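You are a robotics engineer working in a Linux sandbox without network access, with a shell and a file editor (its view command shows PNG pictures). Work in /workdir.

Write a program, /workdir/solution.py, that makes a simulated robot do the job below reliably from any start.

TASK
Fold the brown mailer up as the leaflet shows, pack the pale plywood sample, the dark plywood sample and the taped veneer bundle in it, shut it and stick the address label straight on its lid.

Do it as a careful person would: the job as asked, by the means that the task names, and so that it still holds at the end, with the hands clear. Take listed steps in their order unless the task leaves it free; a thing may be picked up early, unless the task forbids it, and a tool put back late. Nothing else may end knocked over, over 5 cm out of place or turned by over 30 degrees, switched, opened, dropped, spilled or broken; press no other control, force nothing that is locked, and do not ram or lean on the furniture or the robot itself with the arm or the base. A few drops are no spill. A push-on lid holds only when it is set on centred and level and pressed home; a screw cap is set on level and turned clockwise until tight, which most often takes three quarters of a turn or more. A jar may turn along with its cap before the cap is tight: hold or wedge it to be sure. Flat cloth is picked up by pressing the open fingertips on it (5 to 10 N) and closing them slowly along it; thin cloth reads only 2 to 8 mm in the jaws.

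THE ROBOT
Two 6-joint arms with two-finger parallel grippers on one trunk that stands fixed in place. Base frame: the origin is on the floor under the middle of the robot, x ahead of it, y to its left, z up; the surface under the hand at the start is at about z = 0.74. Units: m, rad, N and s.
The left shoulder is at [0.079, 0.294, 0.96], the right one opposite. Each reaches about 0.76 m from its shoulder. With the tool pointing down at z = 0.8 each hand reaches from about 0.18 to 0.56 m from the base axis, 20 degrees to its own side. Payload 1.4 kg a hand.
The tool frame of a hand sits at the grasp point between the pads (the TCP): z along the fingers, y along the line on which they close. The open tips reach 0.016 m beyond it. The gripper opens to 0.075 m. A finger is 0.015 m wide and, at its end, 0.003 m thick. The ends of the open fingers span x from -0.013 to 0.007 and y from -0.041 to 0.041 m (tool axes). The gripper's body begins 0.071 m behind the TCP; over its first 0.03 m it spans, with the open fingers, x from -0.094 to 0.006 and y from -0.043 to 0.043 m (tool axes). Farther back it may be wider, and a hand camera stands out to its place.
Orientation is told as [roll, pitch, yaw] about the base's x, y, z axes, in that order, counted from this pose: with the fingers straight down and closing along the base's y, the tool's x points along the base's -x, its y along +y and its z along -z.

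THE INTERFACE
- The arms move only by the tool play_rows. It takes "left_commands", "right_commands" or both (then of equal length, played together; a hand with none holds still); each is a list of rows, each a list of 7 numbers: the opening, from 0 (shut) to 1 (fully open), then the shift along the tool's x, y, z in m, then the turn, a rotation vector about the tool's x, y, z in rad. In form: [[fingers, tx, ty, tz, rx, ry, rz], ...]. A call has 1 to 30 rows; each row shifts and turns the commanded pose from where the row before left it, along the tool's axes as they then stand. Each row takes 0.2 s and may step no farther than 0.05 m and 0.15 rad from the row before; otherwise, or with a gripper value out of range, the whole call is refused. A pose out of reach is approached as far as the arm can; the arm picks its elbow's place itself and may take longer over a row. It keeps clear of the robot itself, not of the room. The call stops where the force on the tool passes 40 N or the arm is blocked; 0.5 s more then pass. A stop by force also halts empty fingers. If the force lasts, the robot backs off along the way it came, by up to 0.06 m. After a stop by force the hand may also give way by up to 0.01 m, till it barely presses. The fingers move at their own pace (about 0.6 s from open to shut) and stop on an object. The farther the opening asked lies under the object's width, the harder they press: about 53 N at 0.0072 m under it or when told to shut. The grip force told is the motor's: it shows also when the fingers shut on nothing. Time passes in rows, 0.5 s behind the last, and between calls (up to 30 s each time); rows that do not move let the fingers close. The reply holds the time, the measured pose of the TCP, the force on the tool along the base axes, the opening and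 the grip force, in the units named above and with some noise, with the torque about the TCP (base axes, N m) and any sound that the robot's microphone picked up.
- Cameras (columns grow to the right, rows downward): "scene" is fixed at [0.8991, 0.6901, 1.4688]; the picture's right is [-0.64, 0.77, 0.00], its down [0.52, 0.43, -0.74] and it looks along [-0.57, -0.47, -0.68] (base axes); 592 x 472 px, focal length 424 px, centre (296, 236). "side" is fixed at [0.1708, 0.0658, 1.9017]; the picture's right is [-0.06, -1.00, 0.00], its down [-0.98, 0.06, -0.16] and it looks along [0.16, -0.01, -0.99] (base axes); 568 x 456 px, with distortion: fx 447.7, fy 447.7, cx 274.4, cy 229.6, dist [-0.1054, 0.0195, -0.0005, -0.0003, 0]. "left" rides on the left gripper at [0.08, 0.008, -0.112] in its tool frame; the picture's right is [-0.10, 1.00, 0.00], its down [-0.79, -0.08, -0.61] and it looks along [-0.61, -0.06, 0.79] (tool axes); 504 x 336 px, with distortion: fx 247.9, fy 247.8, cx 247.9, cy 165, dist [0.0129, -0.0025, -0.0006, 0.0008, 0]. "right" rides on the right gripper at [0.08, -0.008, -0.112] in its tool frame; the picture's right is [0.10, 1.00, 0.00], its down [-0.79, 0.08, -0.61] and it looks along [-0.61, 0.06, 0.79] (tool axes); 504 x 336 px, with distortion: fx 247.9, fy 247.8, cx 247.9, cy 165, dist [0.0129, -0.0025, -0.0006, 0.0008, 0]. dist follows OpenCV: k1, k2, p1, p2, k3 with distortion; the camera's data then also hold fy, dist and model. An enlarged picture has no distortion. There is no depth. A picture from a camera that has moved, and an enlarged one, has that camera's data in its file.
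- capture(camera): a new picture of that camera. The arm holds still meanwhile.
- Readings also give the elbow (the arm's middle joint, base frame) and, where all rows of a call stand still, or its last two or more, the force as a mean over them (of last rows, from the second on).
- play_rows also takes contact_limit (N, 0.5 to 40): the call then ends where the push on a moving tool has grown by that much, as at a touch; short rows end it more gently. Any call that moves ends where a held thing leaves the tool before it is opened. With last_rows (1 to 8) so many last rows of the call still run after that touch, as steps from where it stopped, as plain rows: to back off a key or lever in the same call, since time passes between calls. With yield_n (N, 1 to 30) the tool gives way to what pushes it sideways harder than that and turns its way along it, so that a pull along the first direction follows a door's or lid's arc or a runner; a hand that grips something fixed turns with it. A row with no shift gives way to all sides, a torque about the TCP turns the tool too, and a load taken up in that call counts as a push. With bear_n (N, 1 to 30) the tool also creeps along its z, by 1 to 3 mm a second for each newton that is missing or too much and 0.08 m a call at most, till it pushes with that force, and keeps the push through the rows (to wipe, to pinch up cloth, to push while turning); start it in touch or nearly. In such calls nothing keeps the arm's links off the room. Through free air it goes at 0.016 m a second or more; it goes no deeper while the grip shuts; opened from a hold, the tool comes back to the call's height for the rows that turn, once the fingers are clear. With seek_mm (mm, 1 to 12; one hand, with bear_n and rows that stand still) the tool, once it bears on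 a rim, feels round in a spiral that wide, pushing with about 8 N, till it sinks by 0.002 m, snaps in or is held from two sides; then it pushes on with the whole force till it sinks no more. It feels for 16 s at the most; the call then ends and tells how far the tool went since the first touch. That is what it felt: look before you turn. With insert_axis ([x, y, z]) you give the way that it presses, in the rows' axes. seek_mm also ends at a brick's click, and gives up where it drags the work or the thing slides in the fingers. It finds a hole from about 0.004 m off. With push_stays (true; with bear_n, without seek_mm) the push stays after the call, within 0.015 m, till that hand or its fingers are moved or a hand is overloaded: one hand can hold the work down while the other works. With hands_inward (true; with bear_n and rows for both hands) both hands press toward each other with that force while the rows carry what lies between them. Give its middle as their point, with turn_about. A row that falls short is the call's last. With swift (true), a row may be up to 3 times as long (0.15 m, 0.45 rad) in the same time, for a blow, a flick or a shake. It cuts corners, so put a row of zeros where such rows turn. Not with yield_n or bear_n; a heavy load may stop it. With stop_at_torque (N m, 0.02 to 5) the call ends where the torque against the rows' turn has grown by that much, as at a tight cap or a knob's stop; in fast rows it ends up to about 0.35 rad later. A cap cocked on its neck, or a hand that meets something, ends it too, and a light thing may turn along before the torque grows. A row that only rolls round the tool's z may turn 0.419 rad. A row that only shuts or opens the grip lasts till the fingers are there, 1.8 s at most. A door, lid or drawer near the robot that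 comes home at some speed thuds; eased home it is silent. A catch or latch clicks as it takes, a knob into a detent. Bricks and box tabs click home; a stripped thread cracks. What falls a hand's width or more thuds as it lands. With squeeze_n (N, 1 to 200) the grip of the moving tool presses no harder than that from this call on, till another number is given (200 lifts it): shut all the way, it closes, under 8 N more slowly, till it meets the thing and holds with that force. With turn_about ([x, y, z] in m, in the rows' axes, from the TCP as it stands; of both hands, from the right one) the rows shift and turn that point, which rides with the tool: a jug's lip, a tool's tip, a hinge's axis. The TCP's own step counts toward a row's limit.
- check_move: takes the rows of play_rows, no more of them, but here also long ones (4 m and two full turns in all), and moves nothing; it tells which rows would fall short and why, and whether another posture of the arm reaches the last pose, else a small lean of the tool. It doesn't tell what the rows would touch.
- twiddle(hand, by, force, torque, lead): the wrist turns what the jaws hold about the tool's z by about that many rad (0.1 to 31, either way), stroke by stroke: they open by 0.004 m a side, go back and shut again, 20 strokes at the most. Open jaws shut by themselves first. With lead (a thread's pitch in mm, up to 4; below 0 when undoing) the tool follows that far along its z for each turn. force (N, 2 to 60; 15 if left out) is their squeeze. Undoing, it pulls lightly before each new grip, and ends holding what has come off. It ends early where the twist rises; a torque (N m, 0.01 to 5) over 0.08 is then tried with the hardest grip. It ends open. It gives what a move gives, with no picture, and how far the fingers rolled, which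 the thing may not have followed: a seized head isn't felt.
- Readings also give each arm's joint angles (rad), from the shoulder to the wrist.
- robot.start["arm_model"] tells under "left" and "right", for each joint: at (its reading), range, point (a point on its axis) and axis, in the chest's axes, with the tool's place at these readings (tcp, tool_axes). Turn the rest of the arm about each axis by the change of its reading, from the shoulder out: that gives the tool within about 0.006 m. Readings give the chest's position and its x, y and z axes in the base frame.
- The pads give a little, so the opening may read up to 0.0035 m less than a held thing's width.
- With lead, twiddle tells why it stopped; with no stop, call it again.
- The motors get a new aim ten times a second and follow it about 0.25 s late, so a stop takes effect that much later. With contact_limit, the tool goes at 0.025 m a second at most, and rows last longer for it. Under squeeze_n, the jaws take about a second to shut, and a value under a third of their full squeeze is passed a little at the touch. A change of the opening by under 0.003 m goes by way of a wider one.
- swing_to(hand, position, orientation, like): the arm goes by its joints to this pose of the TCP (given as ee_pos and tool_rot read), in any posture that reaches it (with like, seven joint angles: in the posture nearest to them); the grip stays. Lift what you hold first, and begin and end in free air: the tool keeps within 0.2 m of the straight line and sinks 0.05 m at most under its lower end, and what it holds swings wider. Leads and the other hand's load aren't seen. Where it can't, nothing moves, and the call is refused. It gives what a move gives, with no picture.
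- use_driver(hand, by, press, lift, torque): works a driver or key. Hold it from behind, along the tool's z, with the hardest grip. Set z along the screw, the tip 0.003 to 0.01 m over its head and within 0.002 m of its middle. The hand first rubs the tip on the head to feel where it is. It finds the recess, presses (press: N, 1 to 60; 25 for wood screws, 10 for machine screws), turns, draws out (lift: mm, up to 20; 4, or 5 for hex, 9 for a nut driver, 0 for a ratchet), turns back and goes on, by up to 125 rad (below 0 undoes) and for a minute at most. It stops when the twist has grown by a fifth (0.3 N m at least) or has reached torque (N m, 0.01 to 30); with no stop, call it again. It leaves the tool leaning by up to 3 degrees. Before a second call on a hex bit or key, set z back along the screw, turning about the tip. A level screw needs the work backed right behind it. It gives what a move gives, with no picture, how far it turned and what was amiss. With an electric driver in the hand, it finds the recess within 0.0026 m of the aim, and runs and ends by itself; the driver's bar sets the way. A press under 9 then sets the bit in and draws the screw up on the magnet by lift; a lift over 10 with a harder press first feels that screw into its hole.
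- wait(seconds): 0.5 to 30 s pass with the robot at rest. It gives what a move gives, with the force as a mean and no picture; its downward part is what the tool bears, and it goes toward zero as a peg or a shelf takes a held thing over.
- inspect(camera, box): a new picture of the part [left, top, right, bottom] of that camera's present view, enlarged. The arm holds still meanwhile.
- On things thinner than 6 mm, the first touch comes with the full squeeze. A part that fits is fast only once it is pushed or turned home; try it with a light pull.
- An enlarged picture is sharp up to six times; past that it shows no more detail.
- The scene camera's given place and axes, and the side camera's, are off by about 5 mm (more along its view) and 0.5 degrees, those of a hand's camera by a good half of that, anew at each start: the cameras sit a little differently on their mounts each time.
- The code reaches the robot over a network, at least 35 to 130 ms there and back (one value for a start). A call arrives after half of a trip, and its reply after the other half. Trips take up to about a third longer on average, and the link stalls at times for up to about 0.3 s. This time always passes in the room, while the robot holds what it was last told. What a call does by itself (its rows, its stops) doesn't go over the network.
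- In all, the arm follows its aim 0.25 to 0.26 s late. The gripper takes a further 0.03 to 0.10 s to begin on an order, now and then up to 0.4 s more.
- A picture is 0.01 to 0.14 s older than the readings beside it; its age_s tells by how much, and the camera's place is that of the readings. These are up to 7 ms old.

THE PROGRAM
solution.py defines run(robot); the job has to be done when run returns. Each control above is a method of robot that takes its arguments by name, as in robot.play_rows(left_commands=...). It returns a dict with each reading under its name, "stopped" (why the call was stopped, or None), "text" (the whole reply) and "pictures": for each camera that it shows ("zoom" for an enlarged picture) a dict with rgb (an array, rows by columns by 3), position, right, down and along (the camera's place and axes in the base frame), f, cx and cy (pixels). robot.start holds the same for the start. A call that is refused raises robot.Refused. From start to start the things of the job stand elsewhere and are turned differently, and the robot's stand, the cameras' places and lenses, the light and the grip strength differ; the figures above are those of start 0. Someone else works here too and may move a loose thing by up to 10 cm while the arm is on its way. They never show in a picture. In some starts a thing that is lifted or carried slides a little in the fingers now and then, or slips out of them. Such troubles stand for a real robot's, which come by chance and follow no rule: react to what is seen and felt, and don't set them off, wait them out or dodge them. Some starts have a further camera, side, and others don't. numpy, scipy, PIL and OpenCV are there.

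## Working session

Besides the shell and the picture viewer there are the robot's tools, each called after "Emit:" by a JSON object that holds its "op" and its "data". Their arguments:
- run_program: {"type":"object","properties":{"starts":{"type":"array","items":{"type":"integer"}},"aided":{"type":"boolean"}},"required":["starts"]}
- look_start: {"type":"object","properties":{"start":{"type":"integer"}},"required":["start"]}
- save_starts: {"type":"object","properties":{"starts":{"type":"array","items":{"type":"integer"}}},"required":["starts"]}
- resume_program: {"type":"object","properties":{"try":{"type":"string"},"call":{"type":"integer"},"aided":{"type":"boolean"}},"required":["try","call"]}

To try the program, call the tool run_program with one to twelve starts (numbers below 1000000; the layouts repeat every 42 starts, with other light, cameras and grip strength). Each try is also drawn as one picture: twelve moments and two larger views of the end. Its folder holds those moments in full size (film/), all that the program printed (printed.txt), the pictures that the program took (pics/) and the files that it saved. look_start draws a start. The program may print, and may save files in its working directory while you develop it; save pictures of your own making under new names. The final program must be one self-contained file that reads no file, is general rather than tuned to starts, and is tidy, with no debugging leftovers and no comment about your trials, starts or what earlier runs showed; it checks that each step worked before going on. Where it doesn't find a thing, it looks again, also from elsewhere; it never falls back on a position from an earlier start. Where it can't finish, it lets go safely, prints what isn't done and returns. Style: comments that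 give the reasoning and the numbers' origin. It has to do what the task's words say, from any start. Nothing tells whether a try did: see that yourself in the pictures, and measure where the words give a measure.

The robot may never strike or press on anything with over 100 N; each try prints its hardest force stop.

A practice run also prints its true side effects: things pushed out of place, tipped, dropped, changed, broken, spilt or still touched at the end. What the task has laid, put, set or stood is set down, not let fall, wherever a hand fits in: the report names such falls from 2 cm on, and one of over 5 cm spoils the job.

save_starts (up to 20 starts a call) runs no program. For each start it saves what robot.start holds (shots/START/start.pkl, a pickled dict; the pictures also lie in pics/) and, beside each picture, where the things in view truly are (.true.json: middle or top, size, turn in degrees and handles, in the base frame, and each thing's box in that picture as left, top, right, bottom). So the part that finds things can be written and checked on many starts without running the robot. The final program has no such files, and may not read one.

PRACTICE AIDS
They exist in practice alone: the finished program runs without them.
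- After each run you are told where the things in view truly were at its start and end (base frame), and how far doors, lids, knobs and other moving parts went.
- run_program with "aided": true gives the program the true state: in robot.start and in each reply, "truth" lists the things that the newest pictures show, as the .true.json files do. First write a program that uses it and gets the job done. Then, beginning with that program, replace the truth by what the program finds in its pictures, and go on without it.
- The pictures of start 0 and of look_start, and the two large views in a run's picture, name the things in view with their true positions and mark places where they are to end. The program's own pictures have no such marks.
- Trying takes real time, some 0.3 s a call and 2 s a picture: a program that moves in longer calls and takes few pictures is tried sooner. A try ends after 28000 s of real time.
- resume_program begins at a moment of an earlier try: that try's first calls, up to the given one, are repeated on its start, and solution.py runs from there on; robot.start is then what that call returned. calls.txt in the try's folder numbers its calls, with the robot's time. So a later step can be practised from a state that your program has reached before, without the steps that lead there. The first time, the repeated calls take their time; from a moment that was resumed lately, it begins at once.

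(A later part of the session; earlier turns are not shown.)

```bash
cd /workdir && cat src/vis.py src/see.py
```

```text
# ---- pictures ----
CARD=3.
SLOTS=[[(sx*95.4,sy*20),(sx*99.8,sy*20),(sx*99.8,sy*45.5),(sx*95.4,sy*45.5)] for sx in(1,-1) for sy in(1,-1)]
def inside(poly,P):
    a=A(poly,float); b=np.roll(a,-1,0); d=b-a; y=P[:,1:2]
    return (((a[:,1]>y)!=(b[:,1]>y))&(P[:,0:1]<a[:,0]+(y-a[:,1])*d[:,0]/np.where(d[:,1]==0,1e-9,d[:,1]))).sum(1)%2==1
def on_card(P): return np.any([inside(p[3],P) for p in PANELS.values()],0)&~np.any([inside(s,P) for s in SLOTS],0)
def outline(step=5):
    """points along each panel's border: panel number, place, outward normal, and whether a crease runs there"""
    rows=[]
    for i,(n,(_,_,_,poly)) in enumerate(PANELS.items()):
        for ring in [poly]+(SLOTS if n=='base' else []):
            for a,b in zip(A(ring,float),np.roll(A(ring,float),-1,0)):
                L=norm(b-a)
                if L<3: continue
                k=max(1,int(L/step)); P=a+(b-a)*((np.arange(k)+.5)/k)[:,None]; o=A([b[1]-a[1],a[0]-b[0]])/L
                if inside(ring,P[:1]+.3*o)[0]==(ring is poly): o=-o
                rows.append(np.c_[np.full(k,i),P,np.tile(o,(k,1)),on_card(P+1.2*o)])
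    r=np.vstack(rows); return r[:,0].astype(int),np.c_[r[:,1:3],0*r[:,0]],np.c_[r[:,3:5],0*r[:,0]],r[:,5]>0
EDGE_PANEL,EDGE_AT,EDGE_OUT,EDGE_CREASE=outline()
GREEN=A([98,123,100.])
class View:
    def __init__(s,pic):
        rgb=pic['rgb'].astype(np.float32); s.p=A(pic['position'])*1000; s.R=frame(pic['along'],pic['right'])
        s.f=A([pic['f'],pic.get('fy',pic['f'])]); s.c=A([pic['cx'],pic['cy']]); s.k=pic.get('dist',np.zeros(5))
        c=rgb[::4,::4].reshape(-1,3); c=c[(c[:,1]>1.1*c[:,0])&(c[:,1]>1.05*c[:,2])&(c[:,1]>45)]
        s.rgb=rgb*(GREEN/np.median(c,0) if len(c)>150 else np.ones(3)).astype(np.float32); s.soft=cv2.GaussianBlur(s.rgb,(0,0),.7)
        s.spread=np.r_[[rad(.5)]*3,5,5,5]
    def pixel(s,P,pose=None):
        R,p=pose or (s.R,s.p); d=(P-p)@R; U=(d[...,:2]/np.maximum(d[...,2:],5)).clip(-1.6,1.6); k=s.k
        if not k[0]: return U*s.f+s.c
        x,y=U[...,0],U[...,1]; r=x*x+y*y; g=1+k[0]*r+k[1]*r*r
        return np.stack([x*g+2*k[2]*x*y+k[3]*(r+2*x*x),y*g+k[2]*(r+2*y*y)+2*k[3]*x*y],-1)*s.f+s.c
    def sample(s,U,im=None): return cv2.remap(s.soft if im is None else im,U[...,0].astype(np.float32),U[...,1].astype(np.float32),cv2.INTER_LINEAR,borderMode=cv2.BORDER_REPLICATE)
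    def within(s,U,m=3): h,w=s.rgb.shape[:2]; return (U[...,0]>m)&(U[...,0]<w-1-m)&(U[...,1]>m)&(U[...,1]<h-1-m)
    def shows(s,P,U): return s.within(U)&((P-s.p)@s.R[:,2]>.55*norm(P-s.p,axis=-1))&(s.sample(U[None] if U.ndim==2 else U,s.open).reshape(U.shape[:-1])>0)
    def moved(s,x): return expm(x[:3])@s.R,s.p+x[3:]
    def across(s,U,n,L):
        """colours on lines across edge points U, in half pixels: offsets, the fall of red there, and the colours 3 px before and behind"""
        o=np.arange(-L-3,L+3.1,.5); W=U[:,None]+o[:,None]*n[:,None]; C=s.sample(W)
        return o[6:-6],C[:,4:-8]-C[:,8:-4],C[:,:-12],C[:,12:],s.within(W[:,6:-6])
def light(c): return c[...,0]+c[...,1]+c[...,2]+30
def warmth(c): return (c[...,0]-c[...,1])/light(c)
def yellowness(c): return (c[...,0]-c[...,2])/light(c)
def is_card(c): return (warmth(c)>.01)&(yellowness(c)>.065)&(c[...,0]>70)
def is_table(c): return (warmth(c)<-.04)&(c[...,1]>1.08*c[...,2])
def normals(v,P,T,out,pose):
    U=v.pixel(P,pose); t=v.pixel(P+T,pose)-U; n=t[:,::-1]*[1,-1]/np.maximum(norm(t,axis=1),1e-6)[:,None]
    return U,n*np.sign(((v.pixel(P+out,pose)-U)*n).sum(1))[:,None]
def peaks(o,g,ok,L,least):
    """where on each line the step g is strongest, nearer ones preferred, and which lines have a step at all"""
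    sc=np.where(ok,g,0)*np.exp(-.5*(o/L)**2); j=np.clip(sc.argmax(1),1,len(o)-2); i=np.arange(len(j)); a,b,c=g[i,j-1],g[i,j],g[i,j+1]
    return o[j]+.5*np.clip(.5*(a-c)/np.minimum(a-2*b+c,-1e-6),-1,1),sc[i,j]>least
def settle(res,x,prior,scale,rounds=4):
    """robust least squares; prior is the information on x about 0. Gives x, the residuals and the information that they add"""
    step=1e-3/np.sqrt(np.diag(prior)); r=res(x); J=np.stack([(res(x+e*h)-r)/h for e,h in zip(np.eye(len(x)),step)],1); dx=0*x
    for _ in range(rounds):
        w=.25/(1+((r+J@dx)/scale)**2)**1.5/scale**2; H=J.T@(J*w[:,None]); dx=-np.linalg.solve(H+prior,J.T@(w*r)+prior@x)
    return x+dx,r+J@dx,H
def placed(pose): return rot(Z,pose[2]),A([pose[0],pose[1],TABLE])
def flat_edges(v,P,O,pose,L):
    U,n=normals(v,P,np.cross(Z,O),O,pose); o,fall,a,b,ok=v.across(U,n,L)
    d,good=peaks(o,fall[...,0]/(a[...,0]+20),ok&is_card(a)&(is_table(b)|(is_card(b)&(L<5))),L,.06)
    return good,(U+d[:,None]*n)[good],n[good]
def sight(v,pose,prior,L=32):
    """where the camera must be to see the flat blank as it does: the change of its pose, the information on that, and the edge points that fit"""
    M,c=placed(pose); P=(EDGE_AT[~EDGE_CREASE]+CARD*Z)@M.T+c; O=EDGE_OUT[~EDGE_CREASE]@M.T; x=np.zeros(6)
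    for l in[l for l in(32,32,24,16,10,6,4,3,3) if l<=L]:
        good,E,n=flat_edges(v,P,O,v.moved(x),l)
        x,r,H=settle(lambda x:((v.pixel(P[good],v.moved(x))-E)*n).sum(1),x,prior,max(.5,l/4))
    return x,H,int((abs(r)<.7).sum())
def find_flat(views):
    """pose of the flat blank: its shape is slid and turned over the pictures laid on the table, then fitted to the edges"""
    px=5; g=np.stack(np.meshgrid(np.arange(-100,1000,px),np.arange(-650,650,px),[TABLE],indexing='ij'),-1)[:,:,0]; votes=0
    for v in views: U=v.pixel(g); c=v.sample(U); votes=votes+(is_card(c)*1.-is_table(c))*(v.within(U)&((g-v.p)@v.R[:,2]>50))
    t=np.stack(np.meshgrid(*[np.arange(-350,351,px)]*2,indexing='ij'),-1); shape=on_card(t.reshape(-1,2)*1.).reshape(t.shape[:2]).astype(np.float32)
    shape=2*shape-cv2.dilate(shape,np.ones((13,13))); mid=len(t)//2; best=[]
    for yaw in range(0,360,3):
        m=cv2.matchTemplate(np.clip(votes,-1,1).astype(np.float32),cv2.warpAffine(shape,cv2.getRotationMatrix2D((mid,mid),yaw,1),shape.shape),cv2.TM_CCORR)
        i,j=np.unravel_index(m.argmax(),m.shape); best.append((m.max()/np.abs(shape).sum(),*g[i+mid,j+mid,:2],(yaw+270)%360-270))
    score,*pose=max(best); pose=A(pose,float); x=np.zeros(3+6*len(views)); prior=np.diag(1/np.concatenate([[20,20,5]]+[v.spread for v in views])**2)
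    def points(x): M,c=placed(pose+x[:3]); return (EDGE_AT[~EDGE_CREASE]+CARD*Z)@M.T+c,EDGE_OUT[~EDGE_CREASE]@M.T
    for L in(24,16,10,6,4,3):
        found=[flat_edges(v,*points(x),v.moved(d),L) for v,d in zip(views,x[3:].reshape(-1,6))]
        def res(x): P=points(x)[0]; return np.concatenate([((v.pixel(P[k],v.moved(d))-E)*n).sum(1) for v,d,(k,E,n) in zip(views,x[3:].reshape(-1,6),found)])
        x,r,_=settle(res,x,prior,max(.5,L/4))
    return pose+x[:3],score,int((abs(r)<.7).sum())
def finger_outline():
    """points, directions and outward sides of the open fingers' outline as the hand's camera sees it (tool frame)"""
    rows=[]
    for s in(1,-1):
        face=[(x,37.5*s,z) for x,z in((5.5,14.1),(-2.7,14.5),(-6.7,11.5),(-15.2,2),(-26,-14.2),(-36,-29.6))]
        back=[(7.5,(37.5+t)*s,z) for t,z in((1.6,14.6),(3.7,5.6),(5.3,-4.4),(7.2,-14.4),(13.6,-29.4),(19.9,-44.4))]
        for line,out in((face,(0,-s,0)),(back,(0,s,0)),([(6.9,39.4*s,13.8),(6.9,38.2*s,13.8)],(1,0,1))):
            rows+=[np.r_[a+(b-a)*u,unit(b-a),out] for a,b in zip(A(line),A(line)[1:]) for u in(.125,.375,.625,.875)]
    return np.split(A(rows),3,1)
FINGER_AT,FINGER_DIR,FINGER_OUT=finger_outline()
def seat(v,h):
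    """how the camera sits on its mount, from the open fingers' outline, and the information on that"""
    Rm,pm=mount(h); pose=lambda x:(expm(x[:3])@Rm,pm+x[3:]); x=np.zeros(6)
    for L in(16,10,6,3,3):
        U,n=normals(v,FINGER_AT,FINGER_DIR,FINGER_OUT,pose(x)); o,fall,a,b,_=v.across(U,n,L)
        d,good=peaks(o,-fall.mean(-1),(is_card(b)|is_table(b))&(b.max(-1)>1.4*a.max(-1)),L,7); E=(U+d[:,None]*n)[good]
        x,r,H=settle(lambda x:((v.pixel(FINGER_AT[good],pose(x))-E)*n[good]).sum(1),x,np.diag(1/SPREAD[28:]**2),max(.7,L/4))
    return x,H,int((abs(r)<.7).sum())
def read_joints(v,h): Rm,pm=mount(h); R=v.R@Rm.T; return ik(h,v.p-R@pm,R)[0]
def camera_slopes(h,q,play,cal):
    """the camera's true pose, and how it turns and shifts with each hidden error"""
    R,p=true_camera(h,q,play,cal); step=[true_camera(h,q,play,cal+e*1e-3) for e in np.diag(SPREAD)]
    return R,p,np.stack([np.r_[logm(a@R.T),b-p]/1e-3 for a,b in step],1)
def learn(arm,v,pose):
    """one picture of the flat blank improves the arm's hidden errors (a Kalman step, in units of their spread); False if it doesn't fit"""
    v.R,v.p,J=camera_slopes(arm.h,v.q,v.play,arm.cal); noise=np.diag(np.r_[[.001]*3,[.3]*3]**2); C=J@arm.doubt@J.T+noise
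    x,H,n=sight(v,pose,np.linalg.inv(C)); odd=x@np.linalg.solve(C,x); log('  learn',n,round(odd),deg(x[:3]),x[3:])
    if n<60 or odd>40: return False
    R,p=v.moved(x); W=np.linalg.inv(np.eye(6)+H@noise)@H; x=np.linalg.solve(H+1e-9*np.linalg.inv(C),(H+np.linalg.inv(C))@x); info=np.linalg.inv(arm.doubt)+J.T@W@J; g=J.T@W@x
    m,Hm,k=seat(v,arm.h)
    if k>50: D=np.diag(SPREAD)[28:]; info=info+D.T@Hm@D/4; g=g+D.T@Hm@(m-arm.cal[28:])/4
    arm.doubt=np.linalg.inv(info); arm.cal=arm.cal+SPREAD*(arm.doubt@g); v.R,v.p=R,p
    return True
AWAY=A([-.2,.2,1.3,1.5,1.57,0]); WATCH=ik(RIGHT,A([275.,-262,1020])-aim(30,60)@TIP,aim(30,60))[0]
LOOKS=A([[-.1,.35,1.84,1.1,1.04,-.32],[.07,-.38,2.24,.76,1.08,-.61],[.34,-.22,2.79,-.41,1.3,-1.46],[1.01,.29,2.25,-.19,2,-1.45],[.68,.45,1.86,.32,1.86,-1.55],
         [.74,.98,.82,1.1,1.25,-1.14],[1.03,.49,1.62,1.25,2.02,-.27],[.96,.95,.82,1.37,1.92,1.13],[.28,.27,2.29,-.13,1.18,1.81]])
# ---- the things on the table ----
CELL=5; GRID=np.stack(np.meshgrid(np.arange(100,1000,CELL),np.arange(-750,751,CELL),[0.],indexing='ij'),-1)[:,:,0]
LIMBS=np.split(np.arange(len(RADIUS)+2),np.cumsum([len(FINGER),len(FINGER),12,3,3,len(MOTOR),len(FOREARM)]))
def mask_arms(v,postures):
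    """marks the pixels that the arms may cover, limb by limb"""
    v.open=np.ones(v.rgb.shape[:2],np.uint8); ring=A([[np.cos(a),np.sin(a)] for a in rad(np.arange(0,360,30))])@v.R[:,:2].T
    for h,(q,opening,shift) in postures.items():
        B=np.r_[balls(h,q,opening),fk(h,q)[2][1:3]]+shift; far=norm(B-v.p,axis=1); r=np.r_[RADIUS,55,55]+np.minimum(.05*far,16)
        for limb in LIMBS:
            k=limb[((B[limb]-v.p)@v.R[:,2]>r[limb])&(far[limb]>60)]
            if len(k): cv2.fillConvexPoly(v.open,cv2.convexHull(v.pixel(B[k,None]+r[k,None,None]*ring).reshape(-1,2).astype(np.int32)),0)
def laid_out(views,z,*tests):
    """for each test of colour, the share of the views in which a cell at height z passes it; sharper views count more"""
    total=0; weight=1e-9
    for v in views:
        P=GRID+z*Z; U=v.pixel(P); c=v.sample(U); w=v.shows(P,U)*(v.p[2]-z)/norm(P-v.p,axis=-1)**2; total=total+A([t(c) for t in tests])*w; weight=weight+w
    return (total/weight).astype(np.float32)
def rectangle(half,centre=(0,0)):
    t=np.stack(np.meshgrid(*[np.arange(-120,121,CELL)]*2,indexing='ij'),-1); return (np.abs(t-centre)<=half).all(-1).astype(np.float32)
def match(layers,yaws):
    """the best score at each cell, and its yaw, of templates laid over their maps"""
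    turned=lambda t,a:cv2.warpAffine(t,cv2.getRotationMatrix2D((len(t)//2,len(t)//2),float(a),1),t.shape)/np.abs(t).sum()
    scores=A([sum(cv2.filter2D(m,-1,turned(t,a),borderType=cv2.BORDER_CONSTANT) for m,t in layers) for a in yaws]); return scores.max(0),A(yaws)[scores.argmax(0)]
def footprint(b,grow=0):
    """the cells that the mailer covers, seen from above"""
    m=np.zeros(GRID.shape[:2],np.uint8)
    for n,(R,t) in fold(b.ang).items():
        P=(A([[x,y,0] for x,y in PANELS[n][3]])@R.T+t)@b.M.T+b.c; cv2.fillPoly(m,[np.round((P-GRID[0,0])[:,1::-1]/CELL).astype(np.int32)],1)
    return cv2.distanceTransform(1-m,cv2.DIST_L2,5)*CELL<=grow
def is_wood(c): return (warmth(c)>-.005)&(yellowness(c)>.05)
def is_white(c): return (c.min(-1)>125)&(np.abs(yellowness(c))<.05)
def is_dark(c): return (c.max(-1)<125)&(warmth(c)>-.035)&(yellowness(c)<.03)
SAMPLE=A([50,24,9.]); LABEL=A([33,45,0.]); LABEL_Z=815.
def fit_block(views,pose,half,z,inner,outer,step,reach=(12,8,5,3,3)):
    """fits a block's outline to the pictures. Gives its pose and the share of its outline that was found"""
    corners=A([[x,y,u] for x in(-1,1) for y in(-1,1) for u in(-1,1)])*half; at=lambda x,P:P@rot(Z,pose[2]+x[2]).T+[pose[0]+x[0],pose[1]+x[1],z]; x=np.zeros(3); u=np.linspace(.12,.88,12)[:,None,None]
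    for L in reach:
        found=[]; tried=1e-9
        for v in views:
            a=corners[cv2.convexHull(v.pixel(at(x,corners)).astype(np.float32),returnPoints=False)[:,0]]; d=np.roll(a,-1,0)-a; k=norm(d,axis=1)>30; P=(a[k]+u*d[k]).reshape(-1,3); T=np.tile(d[k]/50,(len(u),1))
            U,n=normals(v,at(x,P),at(x,T)-at(x,0*T),at(x,P/50)-at(x,0*P),None); o,fall,c,e,ok=v.across(U,n,L); shown=v.shows(at(x,P),U)
            off,good=peaks(o,step(fall,c),ok&inner(c)&outer(e),L,.04); good&=shown; found.append((v,P[good],(U+off[:,None]*n)[good],n[good])); tried+=shown.sum()
        x,r,_=settle(lambda x:np.concatenate([((v.pixel(at(x,P))-E)*n).sum(1) for v,P,E,n in found]),x,np.diag(1/A([25,25,20.])**2),max(.7,L/4))
    return pose+x,(np.abs(r)<1.5).sum()/max(tried,24)
def greening(fall,c): return (fall[...,0]-fall[...,1]+.3*np.abs(fall[...,0]))/(c.mean(-1)+20)
def find_samples(views,mailer):
    """poses of the wooden blocks that lie free on the table, the surer ones first"""
    wood,table=laid_out(views,TABLE+9,is_wood,is_table); wood[mailer]=0; table[mailer]=.7; inside=rectangle((50,22)); ring=rectangle((72,47))-rectangle((57,32))
    score,yaw=match([(wood-table,inside),(table-wood,ring)],range(0,180,6)); score[mailer]=0; found=[]
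    while score.max()>1:
        i=np.unravel_index(score.argmax(),score.shape); found.append((A([*GRID[i][:2],yaw[i]]),score[i])); score[norm(GRID-GRID[i],axis=-1)<50]=0
    return found
def fit_sample(views,pose): return fit_block(views,pose,SAMPLE,TABLE+9,is_wood,is_table,greening)
def find_label(views):
    """the white label lies on the dark feeder, which reaches out behind it"""
    white,dark=laid_out(views,LABEL_Z,is_white,is_dark); score,yaw=match([(white-.5*dark,rectangle((30,42))),(dark-white,rectangle((55,52),(0,38))*(1-rectangle((38,50))))],range(-270,90,5))
    i=np.unravel_index(score.argmax(),score.shape); return A([*GRID[i][:2],yaw[i]]),score[i]
def fit_label(views,pose): return fit_block(views,pose,LABEL,LABEL_Z,lambda c:c.min(-1)>110,lambda c:~is_white(c),lambda fall,c:fall[...,2]/(c[...,2]+20),(8,5,3,3))
class Clutter:
    """whatever hides the table and is nothing known; it is taken to be as high as the leaflet's stand"""
    def __init__(s,views,known):
        bare=np.any([laid_out([v],TABLE,is_table)[0]>.5 for v in views],0); s.table=cv2.morphologyEx((bare|known).astype(np.uint8),cv2.MORPH_CLOSE,np.ones((3,3)))
        inner=cv2.morphologyEx(s.table,cv2.MORPH_OPEN,np.ones((9,9))); i,j=(np.flatnonzero(inner.sum(k)>25) for k in(1,0)); top=np.zeros_like(inner); top[i[0]:,j[0]+3:j[-1]-2]=1
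        solid=cv2.morphologyEx((1-s.table)*top,cv2.MORPH_OPEN,np.ones((7,7)))*(GRID[...,0]>430); s.gap=cv2.distanceTransform(1-solid.astype(np.uint8),cv2.DIST_L2,5)*CELL
    def away(s,P): return np.hypot(lookup(s.gap,P),np.maximum(P[...,2]-TABLE-280,0))
def lookup(m,P): return m[tuple(np.clip(((P[...,k]-GRID[0,0,k])/CELL+.5).astype(int),0,m.shape[k]-1) for k in(0,1))]
def sheet(g,x,P):
    """where the points P of a label lie that hangs from the place g.p, the rear of its middle line; g.R are its axes there.
    x: its shift along these, its turn about them, and by how much it bends down over its length"""
    v=P[:,1]+HELD; bend=rad(x[6])/90*v; L=np.c_[P[:,0],v*np.sinc(bend/np.pi),-v*bend/2]
    return (L@expm(rad(x[3:6])).T+x[:3])@g.R.T+g.p
HELD=32
def fit_sheet(views,g):
    """fits the hanging label to the pictures. Gives its x and the share of its outline that was found"""
    P,T=np.split(A([[s*33,v,0,0,1,0] for s in(1,-1) for v in range(-38,43,5)]+[[u,s*45,0,1,0,0] for s in(1,-1) for u in range(-29,30,5)],float),2,1); best=0,np.zeros(7)
    for first in([0,0,0,-8,0,0,0],[0,0,0,-8,0,12,0],[0,0,0,-8,0,-12,0],[0,0,0,-24,0,0,0],[0,0,0,8,0,0,0]):
        x=A(first,float)
        for L in(20,14,9,6,4,3,3):
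            found=[]; tried=0
            for v in views:
                Q=sheet(g,x,P); U,n=normals(v,Q,sheet(g,x,P+T)-Q,sheet(g,x,1.02*P)-Q,None); l=max(2,round(L*v.f[0]/norm(g.p-v.p)/1.5)); o,fall,c,e,ok=v.across(U,n,l); shown=v.shows(Q,U)
                off,good=peaks(o,fall[...,2]/(c[...,2]+20),ok&is_paper(c)&~is_paper(e),l,.06); good&=shown; found.append((v,P[good],(U+off[:,None]*n)[good],n[good],l/L)); tried+=shown.sum()
            x,r,_=settle(lambda x:np.concatenate([((v.pixel(sheet(g,x,P))-E)*n).sum(1)/k for v,P,E,n,k in found]),x,np.diag(1/A([6,6,3,14,8,12,15.])**2),max(.7,L/4))
        best=max(best,((np.abs(r)<1.5).sum()/max(tried,40),x),key=lambda e:e[0])
    return best[::-1]
def is_paper(c): return (c.min(-1)>110)&(np.abs(yellowness(c))<.05)
```

```bash
cd /workdir && cat src/fit.py; cat tools/brief.sh; cat tools/sweep.sh; cat /tmp/t.py; cat tools/mk.py
```

```text
# ---- the mailer's shape in the pictures ----
PANEL_AT=np.full((512,512),-1,np.int8)
for _i,_p in enumerate(PANELS.values()): cv2.fillPoly(PANEL_AT,[np.round((A(_p[3])+[256,160])[:,::-1]*8).astype(np.int32)],_i,shift=3)
CORNERS=[np.c_[p[3],np.full(len(p[3]),1.5)] for p in PANELS.values()]
def _beyond():
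    i,j=np.round(EDGE_AT[:,:2]+1.6*EDGE_OUT[:,:2]+[256,160]).astype(int).T; names=list(PANELS); parent=A([names.index(p[0] or'base') for p in PANELS.values()]); k=PANEL_AT[i,j]
    return np.where((k>=0)&((parent[k]==EDGE_PANEL)|(parent[EDGE_PANEL]==k))&(k!=EDGE_PANEL),k,-1)
EDGE_BEYOND=_beyond(); RIM=np.flatnonzero((EDGE_BEYOND>EDGE_PANEL)|(EDGE_BEYOND<0))
UNKNOWNS=['x','y','yaw','tilt',*list(PANELS)[1:]]
def shape(state):
    """turn and shift of each panel in the base frame"""
    M,c=placed(state[:3]); R,t=zip(*fold(dict(zip(UNKNOWNS[3:],state[3:]))).values()); return M@A(R),A(t)@M.T+c
def rim(R,t,k): i=EDGE_PANEL[k]; return np.einsum('nij,nj->ni',R[i],EDGE_AT[k]+1.5*Z)+t[i]
def dot(a,b): return np.einsum('...i,...i',a,b)
class Outline:
    """the border points k of the mailer in some state: their places, outward directions, directions and the panels' normals"""
    def __init__(s,state,k=RIM):
        s.R,s.t=shape(state); s.k=k; R=s.R[EDGE_PANEL[k]]; s.P=rim(s.R,s.t,k); s.out=np.einsum('nij,nj->ni',R,EDGE_OUT[k]); s.N=R[:,:,2]; s.T=np.cross(s.N,s.out)
    def seen(s,v):
        """which points lie on the card's outline in this view, their step from the middle of the card to that outline, its outward direction,
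        their weight, and whether there's more card behind them"""
        i,j=EDGE_PANEL[s.k],EDGE_BEYOND[s.k]; eye=np.einsum('nji,nj->ni',s.R,v.p-s.t)-1.5*Z; m=np.flatnonzero((j<0)|(eye[i,2]*eye[j,2]<0)); P,N,out=s.P[m],s.N[m],s.out[m]
        ray=P-v.p; a,c=dot(ray,N),dot(ray,out); h=np.hypot(a,c); w=h/np.sqrt(dot(ray,ray)); n=(np.abs(a)/h)[:,None]*out-(np.sign(a)*c/h)[:,None]*N; step=n*np.where(j[m]<0,1.5*np.abs(c)/h,1.5)[:,None]
        x,y,z=(s.R.transpose(2,0,1).reshape(-1,3)@(P+step+n).T).reshape(3,len(eye),-1)-(np.einsum('nji,nj->in',s.R,s.t)+[[0],[0],[1.5]])[...,None]; u=z/(z-eye[:,2:]+1e-9)
        hit=PANEL_AT[(x+u*(eye[:,:1]-x)+256.5).clip(0,511).astype(int),(y+u*(eye[:,1:2]-y)+160.5).clip(0,511).astype(int)]==np.arange(len(eye))[:,None]
        keep=~(hit&(u>-.003)&(u<1)).any(0)&(w>.3); return m[keep],step[keep],n[keep],w[keep],(hit&(u<0)).any(0)[keep]
def prepare(v,blocks,clutter=None):
    """maps for scoring: where there is card or table, and how near an edge of each of eight directions is"""
    c=v.soft; v.tint=np.stack([np.log(light(c)),4*warmth(c)],-1)
    for k in blocks: cv2.fillConvexPoly(v.open,cv2.convexHull(v.pixel(k.c+(A(list(np.ndindex(2,2,2)))*2-1)*(k.half+3)@k.R.T).astype(np.int32)),0)
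    v.vote=cv2.resize((is_wood(c)*1.-is_table(c)).astype(np.float32)*v.open,None,fx=.5,fy=.5,interpolation=cv2.INTER_AREA)
    if clutter:
        y,x=np.indices(v.vote.shape)*2; ray=np.stack([(x-v.c[0])/v.f[0],(y-v.c[1])/v.f[1],1+0*x],-1)@v.R.T; ray/=np.maximum(-ray[...,2:],.01); at=lambda z:v.p+ray*(v.p[2]-TABLE-z)
        v.vote=np.minimum(v.vote,(lookup(clutter.table,at(0))>0)&(lookup(clutter.gap,at(100))>0))
    gx,gy=(cv2.Sobel(v.tint,-1,*d,scale=1/8/EDGE) for d in((1,0),(0,1)))
    slopes=[cv2.magnitude(*cv2.split(cv2.addWeighted(gx,np.cos(a),gy,np.sin(a),0))) for a in np.arange(8)*np.pi/8]
    v.edges=A([cv2.GaussianBlur(cv2.dilate((slopes[i]-1.2*slopes[i-4]-.5).clip(0,1),np.ones((3,3))),(7,7),1.5) for i in range(8)])
EDGE=.025
def cover(views,state):
    """the area of card, less that of table, that the mailer in this state would cover in the pictures"""
    polys=[C@Q.T+p for C,Q,p in zip(CORNERS,*shape(state))]; ends=np.cumsum([0,*map(len,polys)]); polys=np.vstack(polys); total=0
    for v in views:
        mask=np.zeros(v.vote.shape,np.uint8); U=(v.pixel(polys)*4-1.5).astype(np.int32)
        for a,e in zip(ends,ends[1:]): cv2.fillPoly(mask,[U[a:e]],1,shift=3)
        total+=cv2.mean(v.vote,mask)[0]*cv2.countNonZero(mask)*(2*norm(polys[0]-v.p)/v.f[0])**2
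    return total
def traced(views,state):
    """how much of the outline lies on edges, how much would by chance, and how much is in view"""
    o=Outline(state,RIM[::3]); sums=np.zeros(3)
    for v in views:
        m,step,_,w,backed=o.seen(v); P=o.P[m]+step; U=v.pixel(P); d=v.pixel(P+o.T[m])-U; x,y=(U+.5).clip(0,A(v.open.shape[::-1])-1).astype(int).T; w=w*v.open[y,x]*v.within(U)
        hit=v.edges[np.round(np.arctan2(d[:,0],-d[:,1])*8/np.pi).astype(int)%8,y,x]; sums+=w@hit,w@(.4-.15*backed),w.sum()
    return sums
def evidence(views,state): found,chance,_=traced(views,state); return found-chance+cover(views,state)/AREA
AREA=150.
def belief(views,state,guess): return evidence(views,state)-8*np.minimum(np.abs(state-guess)[3:]/20,1).sum()
def polish(views,state,doubt,reach):
    """robust least squares of the outline on the edges, for the state and for small errors of each camera"""
    m=len(state); x=np.zeros(m+6*len(views)); prior=np.diag(1/np.concatenate([doubt]+[v.spread for v in views])**2)
    for L in reach:
        line=Outline(state+x[:m]); rows=[]; residuals=[]; shapes=[shape(state+x[:m]+.05*e) for e in np.eye(m)]
        for i,v in enumerate(views):
            own=slice(m+6*i,m+6*i+6); cam=v.moved(x[own]); k,step,n,w,backed=line.seen(v); k,P,T=RIM[k],line.P[k],line.T[k]
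            if not len(k): continue
            U,n=normals(v,P+step,T,n,cam); o=np.arange(-L-1,L+1.1,.5); C=v.sample(U[:,None]+o[:,None]*n[:,None],v.tint); g=C[:,:-4]-C[:,4:]
            d,good=peaks(o[2:-2],np.where(backed[:,None],np.abs(g[...,0]),np.maximum(g[...,1],.3*np.abs(g[...,0]))),C[:,:-4,1]>-.05,L,.05); good&=v.shows(P,U)
            k,P,step,U,n,d=(e[good] for e in(k,P,step,U,n,d)); off=lambda P,cam:((v.pixel(P+step,cam)-U)*n).sum(1); J=np.zeros((len(k),len(x)))
            J[:,:m]=np.stack([off(rim(*s,k),cam)/.05 for s in shapes],1); J[:,own]=np.stack([off(P,v.moved(x[own]+.01*e))/.01/s for e,s in zip(np.diag(v.spread),v.spread)],1); rows.append(J); residuals.append(-d)
        J,r=np.vstack(rows),np.concatenate(residuals); dx=0*x; scale=max(1,L/3)
        for _ in range(4): w=.25/(1+((r+J@dx)/scale)**2)**1.5/scale**2; H=J.T@(J*w[:,None])+prior; dx=-np.linalg.solve(H,J.T@(w*r)+prior@x)
        x=x+dx
    return state+x[:m]
def changed(state,**k):
    state=state.copy()
    for n,a in k.items(): state[UNKNOWNS.index(n)]=a
    return state
def slid(views,state,first=32):
    """the pose that explains the pictures best, by steps that get smaller"""
    steps=np.eye(3,len(state))*[[1],[1],[.3]]
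    for size in(32,16,8,4,2):
        score=(lambda s:cover(views,s)) if size>8 else(lambda s:evidence(views,s)); best=score(state)
        for _ in range(12*(size<=first)):
            value,s=max(((score(s),s) for s in state+size*np.r_[steps,-steps]),key=lambda e:e[0])
            if value<=best: break
            best,state=value,s
    return state
RANGE={'fw':(0,120),'bw':(0,100),'l':(-40,104),'tf':(-12,124),'fe':(-44,150),'be':(-44,150),'ow':(0,104),'lw':(-12,140)}
def scanned(views,state,n,guess):
    """the state with the best angle of crease n; an inner wall is searched together with its outer wall"""
    best=lambda states:max(states,key=lambda s:belief(views,s,guess)); get=lambda s,n:s[UNKNOWNS.index(n)]
    if n[1:]=='iw':
        side=lambda ow,a:changed(state,**{n[0]+'ow':ow,n[0]+'wt':min(.6*a,85),n:a-min(.6*a,85)})
        ow,a=max(((ow,a) for ow in range(18,91,9) for a in range(0,181,15)),key=lambda e:evidence(views,side(*e)))
        return best([state]+[side(ow+i,a+j) for i in(-5,0,5) for j in(-8,0,8)])
    if n=='tilt': return slid(views,best([changed(state,tilt=0)]+[changed(state,tilt=a,bw=a+d) for a in range(6,91,6) for d in(0,get(state,'bw')-a)]),8)
    state=best([state]+[changed(state,**{n:a}) for a in range(*RANGE.get(n) or RANGE[n[1:]],4)])
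    return best(changed(state,**{n:get(state,n)+d}) for d in(-1.5,0,1.5))
CREASES=['bw','fw','l','tf',*(s+k for k in('ow','fe','be','lw','iw') for s in'rl')]
def fit_mailer(views,state,likely,locked):
    """the state that explains the pictures, starting from the last one, and the share of its outline that lies on edges. The creases that are
    likely to have changed are searched first; any other change must gain as much as 75 mm of outline. Locked creases are out of sight"""
    def share(): found,_,shown=traced(views,state); return found/max(shown,40)
    def polished(*reach): return polish(views,state,A([5,5,2]+[.1 if n in locked or(n=='tilt' and not a) else 6 if a or n=='l' else 1.5 for n,a in zip(UNKNOWNS[3:],state[3:])]),reach)
    guess=state; tried=[]
    for moved in(False,True):
        state=slid(views,guess) if moved else guess
        for n in likely: state=scanned(views,state,n,guess)
        state=slid(views,state,4); state=polished(6,3); tried.append(state)
        if share()>.88: break
    state=max(tried,key=lambda s:evidence(views,s))
    for _ in range(4):
        before=state; names=[n for n in CREASES if n not in locked and(n[1:]!='iw' or state[UNKNOWNS.index(n[0]+'ow')]>15)]
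        for n in(['base','tilt'] if share()<.75 else[])+names:
            s=slid(views,state) if n=='base' else scanned(views,state,n,guess); gain=belief(views,s,guess)-belief(views,state,guess)
            if gain>2: log('   fit',n,round(gain),(s-state)[s!=state]); state=s
        if state is before: break
        state=polished(6,3)
    state=polished(4,3); return state,share()
LATCHED={'ow':90,'wt':82,'iw':96,'fe':90,'be':90}
def settled(state,latched):
    """the angles of a state; what reads nearly flat is flat, but for the ears, which the table bends back a little"""
    ang={n:0 if abs(a)<(4 if n=='tilt' else 9) and n!='l' and n[1:] not in('fe','be') else float(a) for n,a in zip(UNKNOWNS[3:],state[3:])}
    return {**ang,**{s+k:a for s in latched for k,a in LATCHED.items()}}
#!/bin/bash
# brief.sh RUN: one line per step
for d in /workdir/runs/$1_start${2:-*}; do echo "== $(basename $d)"; grep -E "^(STEP|ANG|RETRY|FAIL|END|LEARNT|cost|plan (haul|carry|rake)|transfer|   !!)" $d/log.txt | python3 -c "
import sys,re
old={}; o=''; pp=None
for l in sys.stdin:
    l=l.rstrip()
    if l.startswith('STEP'): print(o,end=' | ' if len(o)<45 else '\n'); o=l.split()[-2][:5].upper()+':'
    elif l.startswith('ANG'):
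        l,_,err=l.partition(' err'); a={k:int(v) for k,v in re.findall(r'(\w+)=(-?\d+)',l)}; p=[int(x) for x in l[l.index('[')+1:l.index(']')].replace('.',' ').split()]; d={k:a.get(k,0) for k in {*a,*old} if abs(a.get(k,0)-old.get(k,0))>6 and(k in a or abs(old[k])<60)}; old.update(d); q=float(l.split()[2][1:])
        if not pp or max(abs(x-y) for x,y in zip(p,pp))>5: o+=' '+str(p).replace(' ','')
        pp=p; o+=' '+' '.join(f'{k}{v}' for k,v in sorted(d.items()))+f' q{q}'*(q<.85)
    elif l.startswith('cost'): o+=' '+l.split()[1][:3]+'='+l.split()[2].split('.')[0]
    elif l.startswith('LEARNT'): o+=' cal'+'/'.join(l.split()[1:])
    elif l.startswith('plan'): o+=' '+l.split()[1]
    elif l.startswith('transfer'): o+=' T'+l.split()[1][0]
    elif l.startswith('   !!'): o+=' !'+('slip' if 'left the tool' in l else 'FORCE' if 'force on' in l else 'reach' if 'out of reach' in l else 'click' if 'click' in l else 'thud' if 'thud' in l else l[5:60])
    else: o+=' '+l[:70]
print(o)"; done
#!/bin/bash
# mock of many layouts in the background: sweep.sh JOBS layouts...
export OMP_NUM_THREADS=1 SOL=/tmp/sweep_sol.py SHOW=FAIL,RETRY,END; cp /workdir/solution.py $SOL; J=$1; shift; mkdir -p /tmp/sweep
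printf "%s\n" "$@" | xargs -P $J -I{} sh -c 'nice -n 19 python3 /workdir/tools/mock.py {} > /tmp/sweep/{}.txt 2>&1'
exec(open('/workdir/tools/r.py').read())
names=['f']*(2*len(FINGER))+['body']*12+['hand']*3+['cam']*3+['motor']*2+[f'fore{i}' for i in range(6)]+[f'up{i}' for i in range(5)]
def allballs(h,q,o): O=fk(h,q)[2]; return np.r_[balls(h,q,o),O[1]+np.linspace(0,.8,5)[:,None]*(O[2]-O[1])]
RR=np.r_[RADIUS,[38]*5]; seen=set()
for d in sorted(glob.glob('/workdir/runs/0[4-6]*/rec.pkl')):
    try: r=load(d)
    except Exception: continue
    for e in r:
        try: t=e[2]['text']
        except Exception: continue
        m=re.search(r"(left|right) hand[^\n]*?(robot's body|other arm)",t)
        if not m: continue
        h=LEFT if m[1]=='left' else RIGHT; Q={k:np.delete(A(e[2][NAME[k]+'_joint angles']),2) for k in NAME}; B={k:allballs(k,Q[k],e[2][NAME[k]+'_opening']*1000) for k in NAME}
        key=(d,m[2],tuple((Q[h]*4).round()))
        if key in seen: continue
        seen.add(key)
        if 'other' in m[2]:
            D=norm(B[h][:,None]-B[-h],axis=-1)-RR[:,None]-RR; i,j=np.unravel_index(D.argmin(),D.shape); print(d[14:27],m[1],'ARM',names[i],names[j],round(D.min()),'apart',apart(B[h][None,:-5],B[-h][:-5]).round(),B[h][i].round(),B[-h][j].round())
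        else:
            k=np.argsort(B[h][:-5,0]-RR[:-5]+np.where(np.abs(B[h][:-5,1])>330,999,0))[:1]; g=ROBOT[0].away(B[h][:-5])-RR[:-5]; print(d[14:27],m[1],'BODY',deg(Q[h]).round(),[(names[i],B[h][i].round()) for i in(*k,g.argmin())],round(g.min()))
# mk.py EXP [RUN CALL]: builds solution.py from lib.py + geo.py + ops.py + EXP; with RUN CALL embeds the commanded state at that call
import sys,pickle,glob,base64
exec(open("/workdir/tools/keep.py").read())
pre='CMD=None\nCALS=%r\n'%({k:{h:c.tolist() for h,c in v.items()} for k,v in pickle.load(open('/workdir/tools/cals.pkl','rb')).items()},)
if len(sys.argv)>2:
    d=sorted(glob.glob(f'/workdir/runs/{sys.argv[2]}*'))[0]; n=int(sys.argv[3])
    t=float([l for l in open(d+'/calls.txt') if l.split()[0]==str(n)][0].split()[1])
    f=open(d+'/rec.pkl','rb'); best=None
    try:
        while 1:
            r=pickle.load(f)
            if r[2]['t']<=t+0.06: best=r
    except EOFError: pass
    print('resume after',best[0],best[2]['t']); pre+='import pickle,base64\nCMD=pickle.loads(base64.b64decode(%r))\n'%base64.b64encode(pickle.dumps(best[1]))
open('/workdir/solution.py','w').write(''.join(open(f'/workdir/src/{n}.py').read() for n in('lib','geo','vis','plan','see','fit','ops','end',sys.argv[1])))
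```

```bash
cd /workdir && export OMP_NUM_THREADS=1; python3 /tmp/t.py; tools/brief.sh 069 268; grep -n -A40 "STEP fold the front ears" runs/069_start268/log.txt | cut -c1-230 | head -90
```

```text
045_start33/r left ARM f motor 29 apart [29.] [ 381. -141. 1027.] [ 332. -191. 1006.]
045_start33/r left ARM cam motor -4 apart [-4.] [ 360. -155. 1032.] [ 332. -191. 1006.]
048_start75/r left BODY [ 59.  41. 138. -48.  96. -84.] [('fore0', array([ 161.,  135., 1159.])), ('fore5', array([194.,  80., 915.]))] -24
050_start243/ left ARM body fore5 11 apart [11.] [497.  13. 973.] [ 501.  -42. 1002.]
050_start33/r left ARM f motor 11 apart [11.] [488.  46. 952.] [515.   1. 933.]
051_start117/ left BODY [ 62.  43. 128. -31. 118. -61.] [('fore0', array([ 154.,  125., 1154.])), ('fore5', array([200.,  38., 922.]))] -18
051_start159/ left BODY [ 62.  43. 127. -30. 119. -59.] [('fore0', array([ 153.,  124., 1154.])), ('fore5', array([200.,  33., 923.]))] -18
052_start33/r left BODY [ 62.  44. 127. -33. 119. -60.] [('fore0', array([ 155.,  121., 1151.])), ('fore5', array([201.,  35., 918.]))] -17
052_start37/r right ARM motor fore1 44 apart [44.] [ 304.   72. 1008.] [ 341.  172. 1053.]
052_start37/r left ARM fore1 motor 41 apart [41.] [ 362.  170. 1012.] [ 301.   75. 1015.]
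053_start117/ left BODY [ 62.  43. 128. -32. 118. -61.] [('fore0', array([ 154.,  125., 1154.])), ('fore5', array([200.,  38., 922.]))] -18
053_start41/r right BODY [ 65.  45. 123. -34. 106. -76.] [('fore0', array([ 148., -114., 1148.])), ('fore5', array([196., -15., 921.]))] -22
053_start75/r left BODY [ 62.  43. 128. -32. 118. -61.] [('fore0', array([ 154.,  125., 1155.])), ('fore5', array([201.,  39., 922.]))] -17
057_start33/r left BODY [ 61.  29. 120.  -2. 123.  39.] [('fore0', array([ 132.,  169., 1190.])), ('cam', array([186.,  -6., 820.]))] -14
057_start33/r left BODY [ 61.  29. 123.  -6. 123.  40.] [('fore0', array([ 131.,  172., 1192.])), ('cam', array([184.,  -5., 816.]))] -12
059_start75/r right ARM f f 32 apart [41.] [411.  21. 777.] [446.   9. 800.]
060_start26/r right BODY [ 20.  10. 155.   7.  59. -84.] [('fore0', array([ 122., -277., 1220.])), ('f', array([ 186., -158.,  844.]))] -6
060_start26/r right BODY [ 20.  10. 155.   7.  59. -84.] [('fore0', array([ 123., -277., 1220.])), ('f', array([ 188., -158.,  843.]))] -4
061_start26/r right BODY [ 16.  12. 156.   6.  53. -90.] [('fore0', array([ 132., -280., 1218.])), ('f', array([ 187., -168.,  845.]))] -4
061_start26/r right BODY [ 16.  13. 154.   8.  53. -90.] [('fore0', array([ 135., -279., 1218.])), ('f', array([ 188., -167.,  845.]))] -4
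062_start26/r right BODY [ 10.  12. 157.   7.  52. -95.] [('fore0', array([ 132., -287., 1219.])), ('f', array([ 186., -184.,  843.]))] -6
062_start26/r right BODY [ 10.  10. 157.   6.  52. -95.] [('fore0', array([ 127., -288., 1220.])), ('f', array([ 188., -184.,  843.]))] -3
063_start5/re right ARM motor f 15 apart [53.] [ 275.  218. 1002.] [ 243.  240. 1035.]
063_start5/re right ARM motor f 0 apart [35.] [ 306.  253. 1013.] [ 311.  279. 1037.]
063_start5/re right BODY [ 99.  -5. 114.  64. 116.  81.] [('cam', array([ -65.,  -66., 1020.])), ('f', array([ 64., -65., 946.]))] -1
068_start258/ left ARM motor hand 26 apart [26.] [414. 105. 932.] [488.  52. 926.]
068_start258/ right ARM body motor 17 apart [17.] [476. 115. 919.] [413. 106. 934.]
069_start261/ right BODY [ 59.  21. 128.   9.  85. -14.] [('fore0', array([ 118., -203., 1207.])), ('f', array([182.,  -7., 842.]))] -9
069_start267/ right ARM fore5 up3 24 apart [58.] [230. 165. 994.] [ 189.  232. 1056.]
069_start268/ left ARM f motor 27 apart [54.] [ 279.  268. 1086.] [ 263.  227. 1041.]
069_start268/ left ARM f motor 8 apart [8.] [ 253.  232. 1122.] [ 241.  188. 1093.]
069_start268/ left ARM f motor 24 apart [52.] [ 277.  268. 1080.] [ 259.  229. 1038.]
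069_start268/ left ARM f motor 9 apart [9.] [ 245.  240. 1102.] [ 237.  190. 1089.]
069_start268/ left ARM f motor 41 apart [67.] [ 281.  278. 1093.] [ 258.  231. 1036.]
069_start271/ right ARM motor f 15 apart [15.] [ 304.  223. 1081.] [ 332.  257. 1122.]
069_start271/ right ARM motor body 15 apart [15.] [ 294.  220. 1082.] [ 276.  257. 1130.]
069_start271/ right ARM motor f 15 apart [15.] [ 309.  222. 1081.] [ 333.  257. 1124.]
== 069_start268
 cal10/10 cal10/10 [416,137,-86]  | WALL: fw=5 fw26 | WALL: fw=13 fw85 lfe-8 rfe-8 | EARS: lbe=0 lbe86 | EARS: rbe=inf Ts carry [409,173,-111]  rbe=1 [403,177,-110] rbe88
WALL: lbe=inf Ts Ts Tt carry [379,275,-117]  lbe=11 !reach RETRY stopped !reach bw45
EARS: lfe=2 ! stopped in row 24 (left hand): the arm was blocked (ar RETRY stopped !reach 
EARS: lfe=3 ! stopped in row 18 (left hand): the arm was blocked (ar RETRY stopped !reach 
EARS: lfe=3 ! stopped in row 22 (left hand): the arm was blocked (ar RETRY stopped !reach  FAIL fold the front ears [1, 1, 1, 1, 1, 3] 80
198:STEP fold the front ears 606.7
199-cost lfe 2.9
200-plan lfe 2.9 left -150 hold fw/32,98/40/1 [-0.6  0.  -0.8] 3
201-grab 626.8 R[31 -69 40] d[-2 -1 2] F[1 0 1] o3 box[-6 -4 2]0/0 fw=84
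202-handle 628.2 R[29 -68 42] d[-3 -5 4] F[-3 -1 9] o3 box[-6 -4 1]0/0 fw=87
203-in 629.9 L[-168 -86 58] d[-21 7 22] F[-1 0 2] 
204-in 630.9 L[-170 -68 61] d[-22 8 23] F[1 0 0] 
205-lfe1r70x0 632.5 L[-184 -36 65] d[-22 9 26] F[3 0 0] 
206-lfe22r89x0 634.2 L[-188 -2 68] d[-22 8 28] F[3 -1 0] 
207-lfe38r108x0 635.8 L[-177 30 72] d[-19 8 29] F[3 -2 0] 
208-lfe53r122x1 637.5 L[-155 56 73] d[-16 8 31] F[5 -4 1] 
209-lfe68r133x1 639.1 L[-119 68 66] d[-9 4 28] F[1 0 1] 
210-lfe84r134x2 640.7 L[-83 65 60] d[-10 1 28] F[0 1 -1] lbe=123
211-lfe100r130x2 642.4 L[-46 40 52] d[-4 -8 26] F[-2 2 -1] bw=42 lbe=90
212-lfe120r117x2 644.2 L[-22 6 42] d[-4 -11 23] F[-3 2 -1] 
213-top 652.8 L[-22 6 42] d[-4 -11 23] F[-3 2 -1] R[29 -68 41] d[-3 -4 4] F[-3 -1 9] o3 
214-out 656.1 L[-148 -5 42] d[-26 10 24] F[3 -1 0] 
215-ease 658.8 R[30 -66 40] d[-2 -3 3] F[-6 -1 4] o3 box[-6 -4 2]0/0 
216-   !! stopped in row 24 (left hand): the arm was blocked (arm near the other arm); the commanded pose is now the measured one
217-anchor 667.8 [0. 0. 0. 0. 0. 0.] [0. 0. 0. 0. 0. 0.] 
218-anchor 668.6 [0. 0. 0. 0. 0. 0.] [0. 0. 0. 0. 0. 0.] 
219- 668.6 L[27 -70 332] d[0 0 0] F[0 0 -1] o75 box[-6 -4 1]0/0 
220-   q [69. 51. 71. 16. 96.  5.]
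221-RETRY stopped
222-   !! left hand out of reach, approached as far as the arm can: row 3 (row 3: the arm would meet the other arm; short by 0.018 m and 0.087 rad)
223- 672.4 L[56 -83 292] d[-11 5 15] F[-1 0 1] o75 
224-anchor 673.2 [0. 0. 0. 0. 0. 0.] [0. 0. 0. 0. 0. 0.] 
225-anchor refused it found no way there; nothing moved
226-ANG 677.6 q0.93 [ 375.  277. -116.] fw=85 bw=42 rfe=-9 rbe=88 lfe=-8 lbe=89  err[-1.6 -6.  -0.1] 
227:STEP fold the front ears 677.6
228-cost lfe 3.1
229-plan lfe 3.1 left -150 hold fw/32,98/40/1 [-0.6  0.  -0.8] 3
230-grab 694.0 R[31 -67 39] d[-1 1 2] F[4 0 0] o2 box[-7 -3 2]0/0 fw=84
231-handle 695.5 R[29 -67 40] d[-2 -3 3] F[1 0 9] o2 box[-6 -3 1]0/0 fw=86
232-in 697.1 L[-159 -95 44] d[-12 -2 18] F[-1 0 2] 
233-in 698.1 L[-162 -77 45] d[-14 -1 18] F[2 -1 1] 
234-lfe-7r63x0 699.4 L[-172 -53 47] d[-14 1 19] F[5 -2 2] box[-7 -3 1]0/0 lfe=-7
235-lfe12r73x0 700.6 L[-174 -29 49] d[-14 1 20] F[5 -1 0] 
236-lfe28r82x0 701.9 L[-166 -8 53] d[-12 1 22] F[2 -2 1] 
237-lfe43r87x1 703.1 L[-149 8 52] d[-8 0 22] F[-2 2 -1] 
238-lfe59r87x1 704.3 L[-127 15 57] d[-6 -1 27] F[-3 1 0] 
239-lfe75r84x1 705.6 L[-102 13 53] d[-4 -4 25] F[4 -2 1] 
240-lfe92r77x1 706.8 L[-78 -2 47] d[-1 -8 24] F[-3 1 -1] 
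241-lfe114r65x1 708.2 L[-64 -25 39] d[-3 -11 20] F[-2 2 -1] 
242-top 716.9 L[-64 -25 39] d[-3 -11 20] F[-2 2 -1] R[29 -67 40] d[-2 -3 3] F[1 0 10] o2 
243-out 719.1 L[-141 -16 36] d[-17 0 19] F[-4 2 -2] 
244-ease 721.8 R[30 -65 39] d[-2 -2 1] F[0 -1 3] o2 
245-   !! stopped in row 18 (left hand): the arm was blocked (arm near the other arm); the commanded pose is now the measured one
246-anchor 729.8 [0. 0. 0. 0. 0. 0.] [0.  0.  0.  0.  0.1 0. ] 
247-anchor 730.6 [0. 0. 0. 0. 0. 0.] [0. 0. 0. 0. 0. 0.] 
248- 730.6 L[18 -66 345] d[0 0 0] F[0 0 -1] o75 
249-   q [69. 52. 70. 17. 96.  5.]
250-RETRY stopped
251-   !! left hand out of reach, approached as far as the arm can: row 3 (row 3: the arm would meet the other arm; short by 0.021 m and 0.087 rad)
252- 734.3 L[54 -79 294] d[-12 6 17] F[0 0 1] o75 
253-anchor 735.1 [0. 0. 0. 0. 0. 0.] [-0.1  0.  -0.1  0.   0.1  0.1] 
254-anchor refused it found no way there; nothing moved
255-ANG 739.5 q0.93 [ 374.  278. -116.] fw=85 bw=42 rfe=-9 rbe=88 lfe=-6 lbe=89  err[-2.  -5.9 -0. ] 
256:STEP fold the front ears 739.5
257-cost lfe 3.3
258-plan lfe 3.3 left -150 hold fw/32,98/40/1 [-0.6  0.  -0.8] 3
259-grab 753.8 R[30 -68 40] d[-2 0 2] F[4 1 1] o2 box[-6 -3 2]0/0 fw=84
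260-handle 755.4 R[29 -68 41] d[-3 -4 3] F[2 0 10] o2 box[-6 -3 1]0/0 fw=87
261-in 757.0 L[-163 -87 56] d[-14 5 20] F[1 -1 1] 
262-in 758.0 L[-164 -70 58] d[-16 5 21] F[0 0 0] 
263-lfe0r64x0 759.5 L[-173 -41 62] d[-16 7 24] F[4 -2 1] 
264-lfe22r77x0 760.9 L[-172 -11 65] d[-16 7 25] F[3 -2 0] 
265-lfe39r90x0 762.3 L[-162 13 68] d[-15 6 26] F[2 -2 0] 
266-lfe54r100x0 763.8 L[-142 33 69] d[-12 6 29] F[0 0 0] 
267-lfe69r106x1 765.2 L[-117 43 66] d[-11 5 30] F[1 -2 0] 
268-lfe84r109x1 766.6 L[-85 40 60] d[-5 0 29] F[-4 2 -1] lbe=109
269-lfe101r105x2 768.1 L[-56 23 53] d[-3 -3 28] F[-3 2 -1] lbe=90
270-lfe120r97x2 769.5 L[-37 -2 43] d[-3 -7 25] F[-2 3 -1] 
271-top 778.1 L[-37 -2 43] d[-3 -7 25] F[-2 3 -1] R[29 -67 41] d[-3 -3 4] F[-1 0 10] o2 
272-out 781.0 L[-144 -11 40] d[-20 6 23] F[-2 1 -1] 
273-ease 783.7 R[29 -66 41] d[-3 -3 3] F[-1 -1 2] o2 box[-6 -3 2]0/0 
274-   !! stopped in row 22 (left hand): the arm was blocked (arm near the other arm); the commanded pose is now the measured one
275-anchor 792.3 [0. 0. 0. 0. 0. 0.] [0.1 0.  0.  0.  0.  0. ] 
276-anchor 793.1 [0. 0. 0. 0. 0. 0.] [-0.1  0.   0.1  0.  -0.1  0. ] 
277- 793.1 L[28 -88 314] d[0 0 0] F[0 0 0] o74 box[-7 -3 2]0/0 
278-   q [70. 52. 70. 17. 96.  5.]
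279-RETRY stopped
280-   !! left hand out of reach, approached as far as the arm can: row 3 (row 3: the arm would meet the other arm; short by 0.003 m and 0.017 rad)
281- 796.7 L[54 -84 289] d[-13 -1 12] F[0 -1 1] o74 
282-anchor 797.6 [0. 0. 0. 0. 0. 0.] [-0.1  0.   0.   0.   0.   0. ] 
283-anchor refused it found no way there; nothing moved
284-ANG 801.9 q0.93 [ 372.  280. -116.] fw=85 bw=42 rfe=-9 rbe=88 lfe=-6 lbe=89  err[-1.7 -5.9  0.2] 
285-FAIL fold the front ears [1, 1, 1, 1, 1, 3] 80
```

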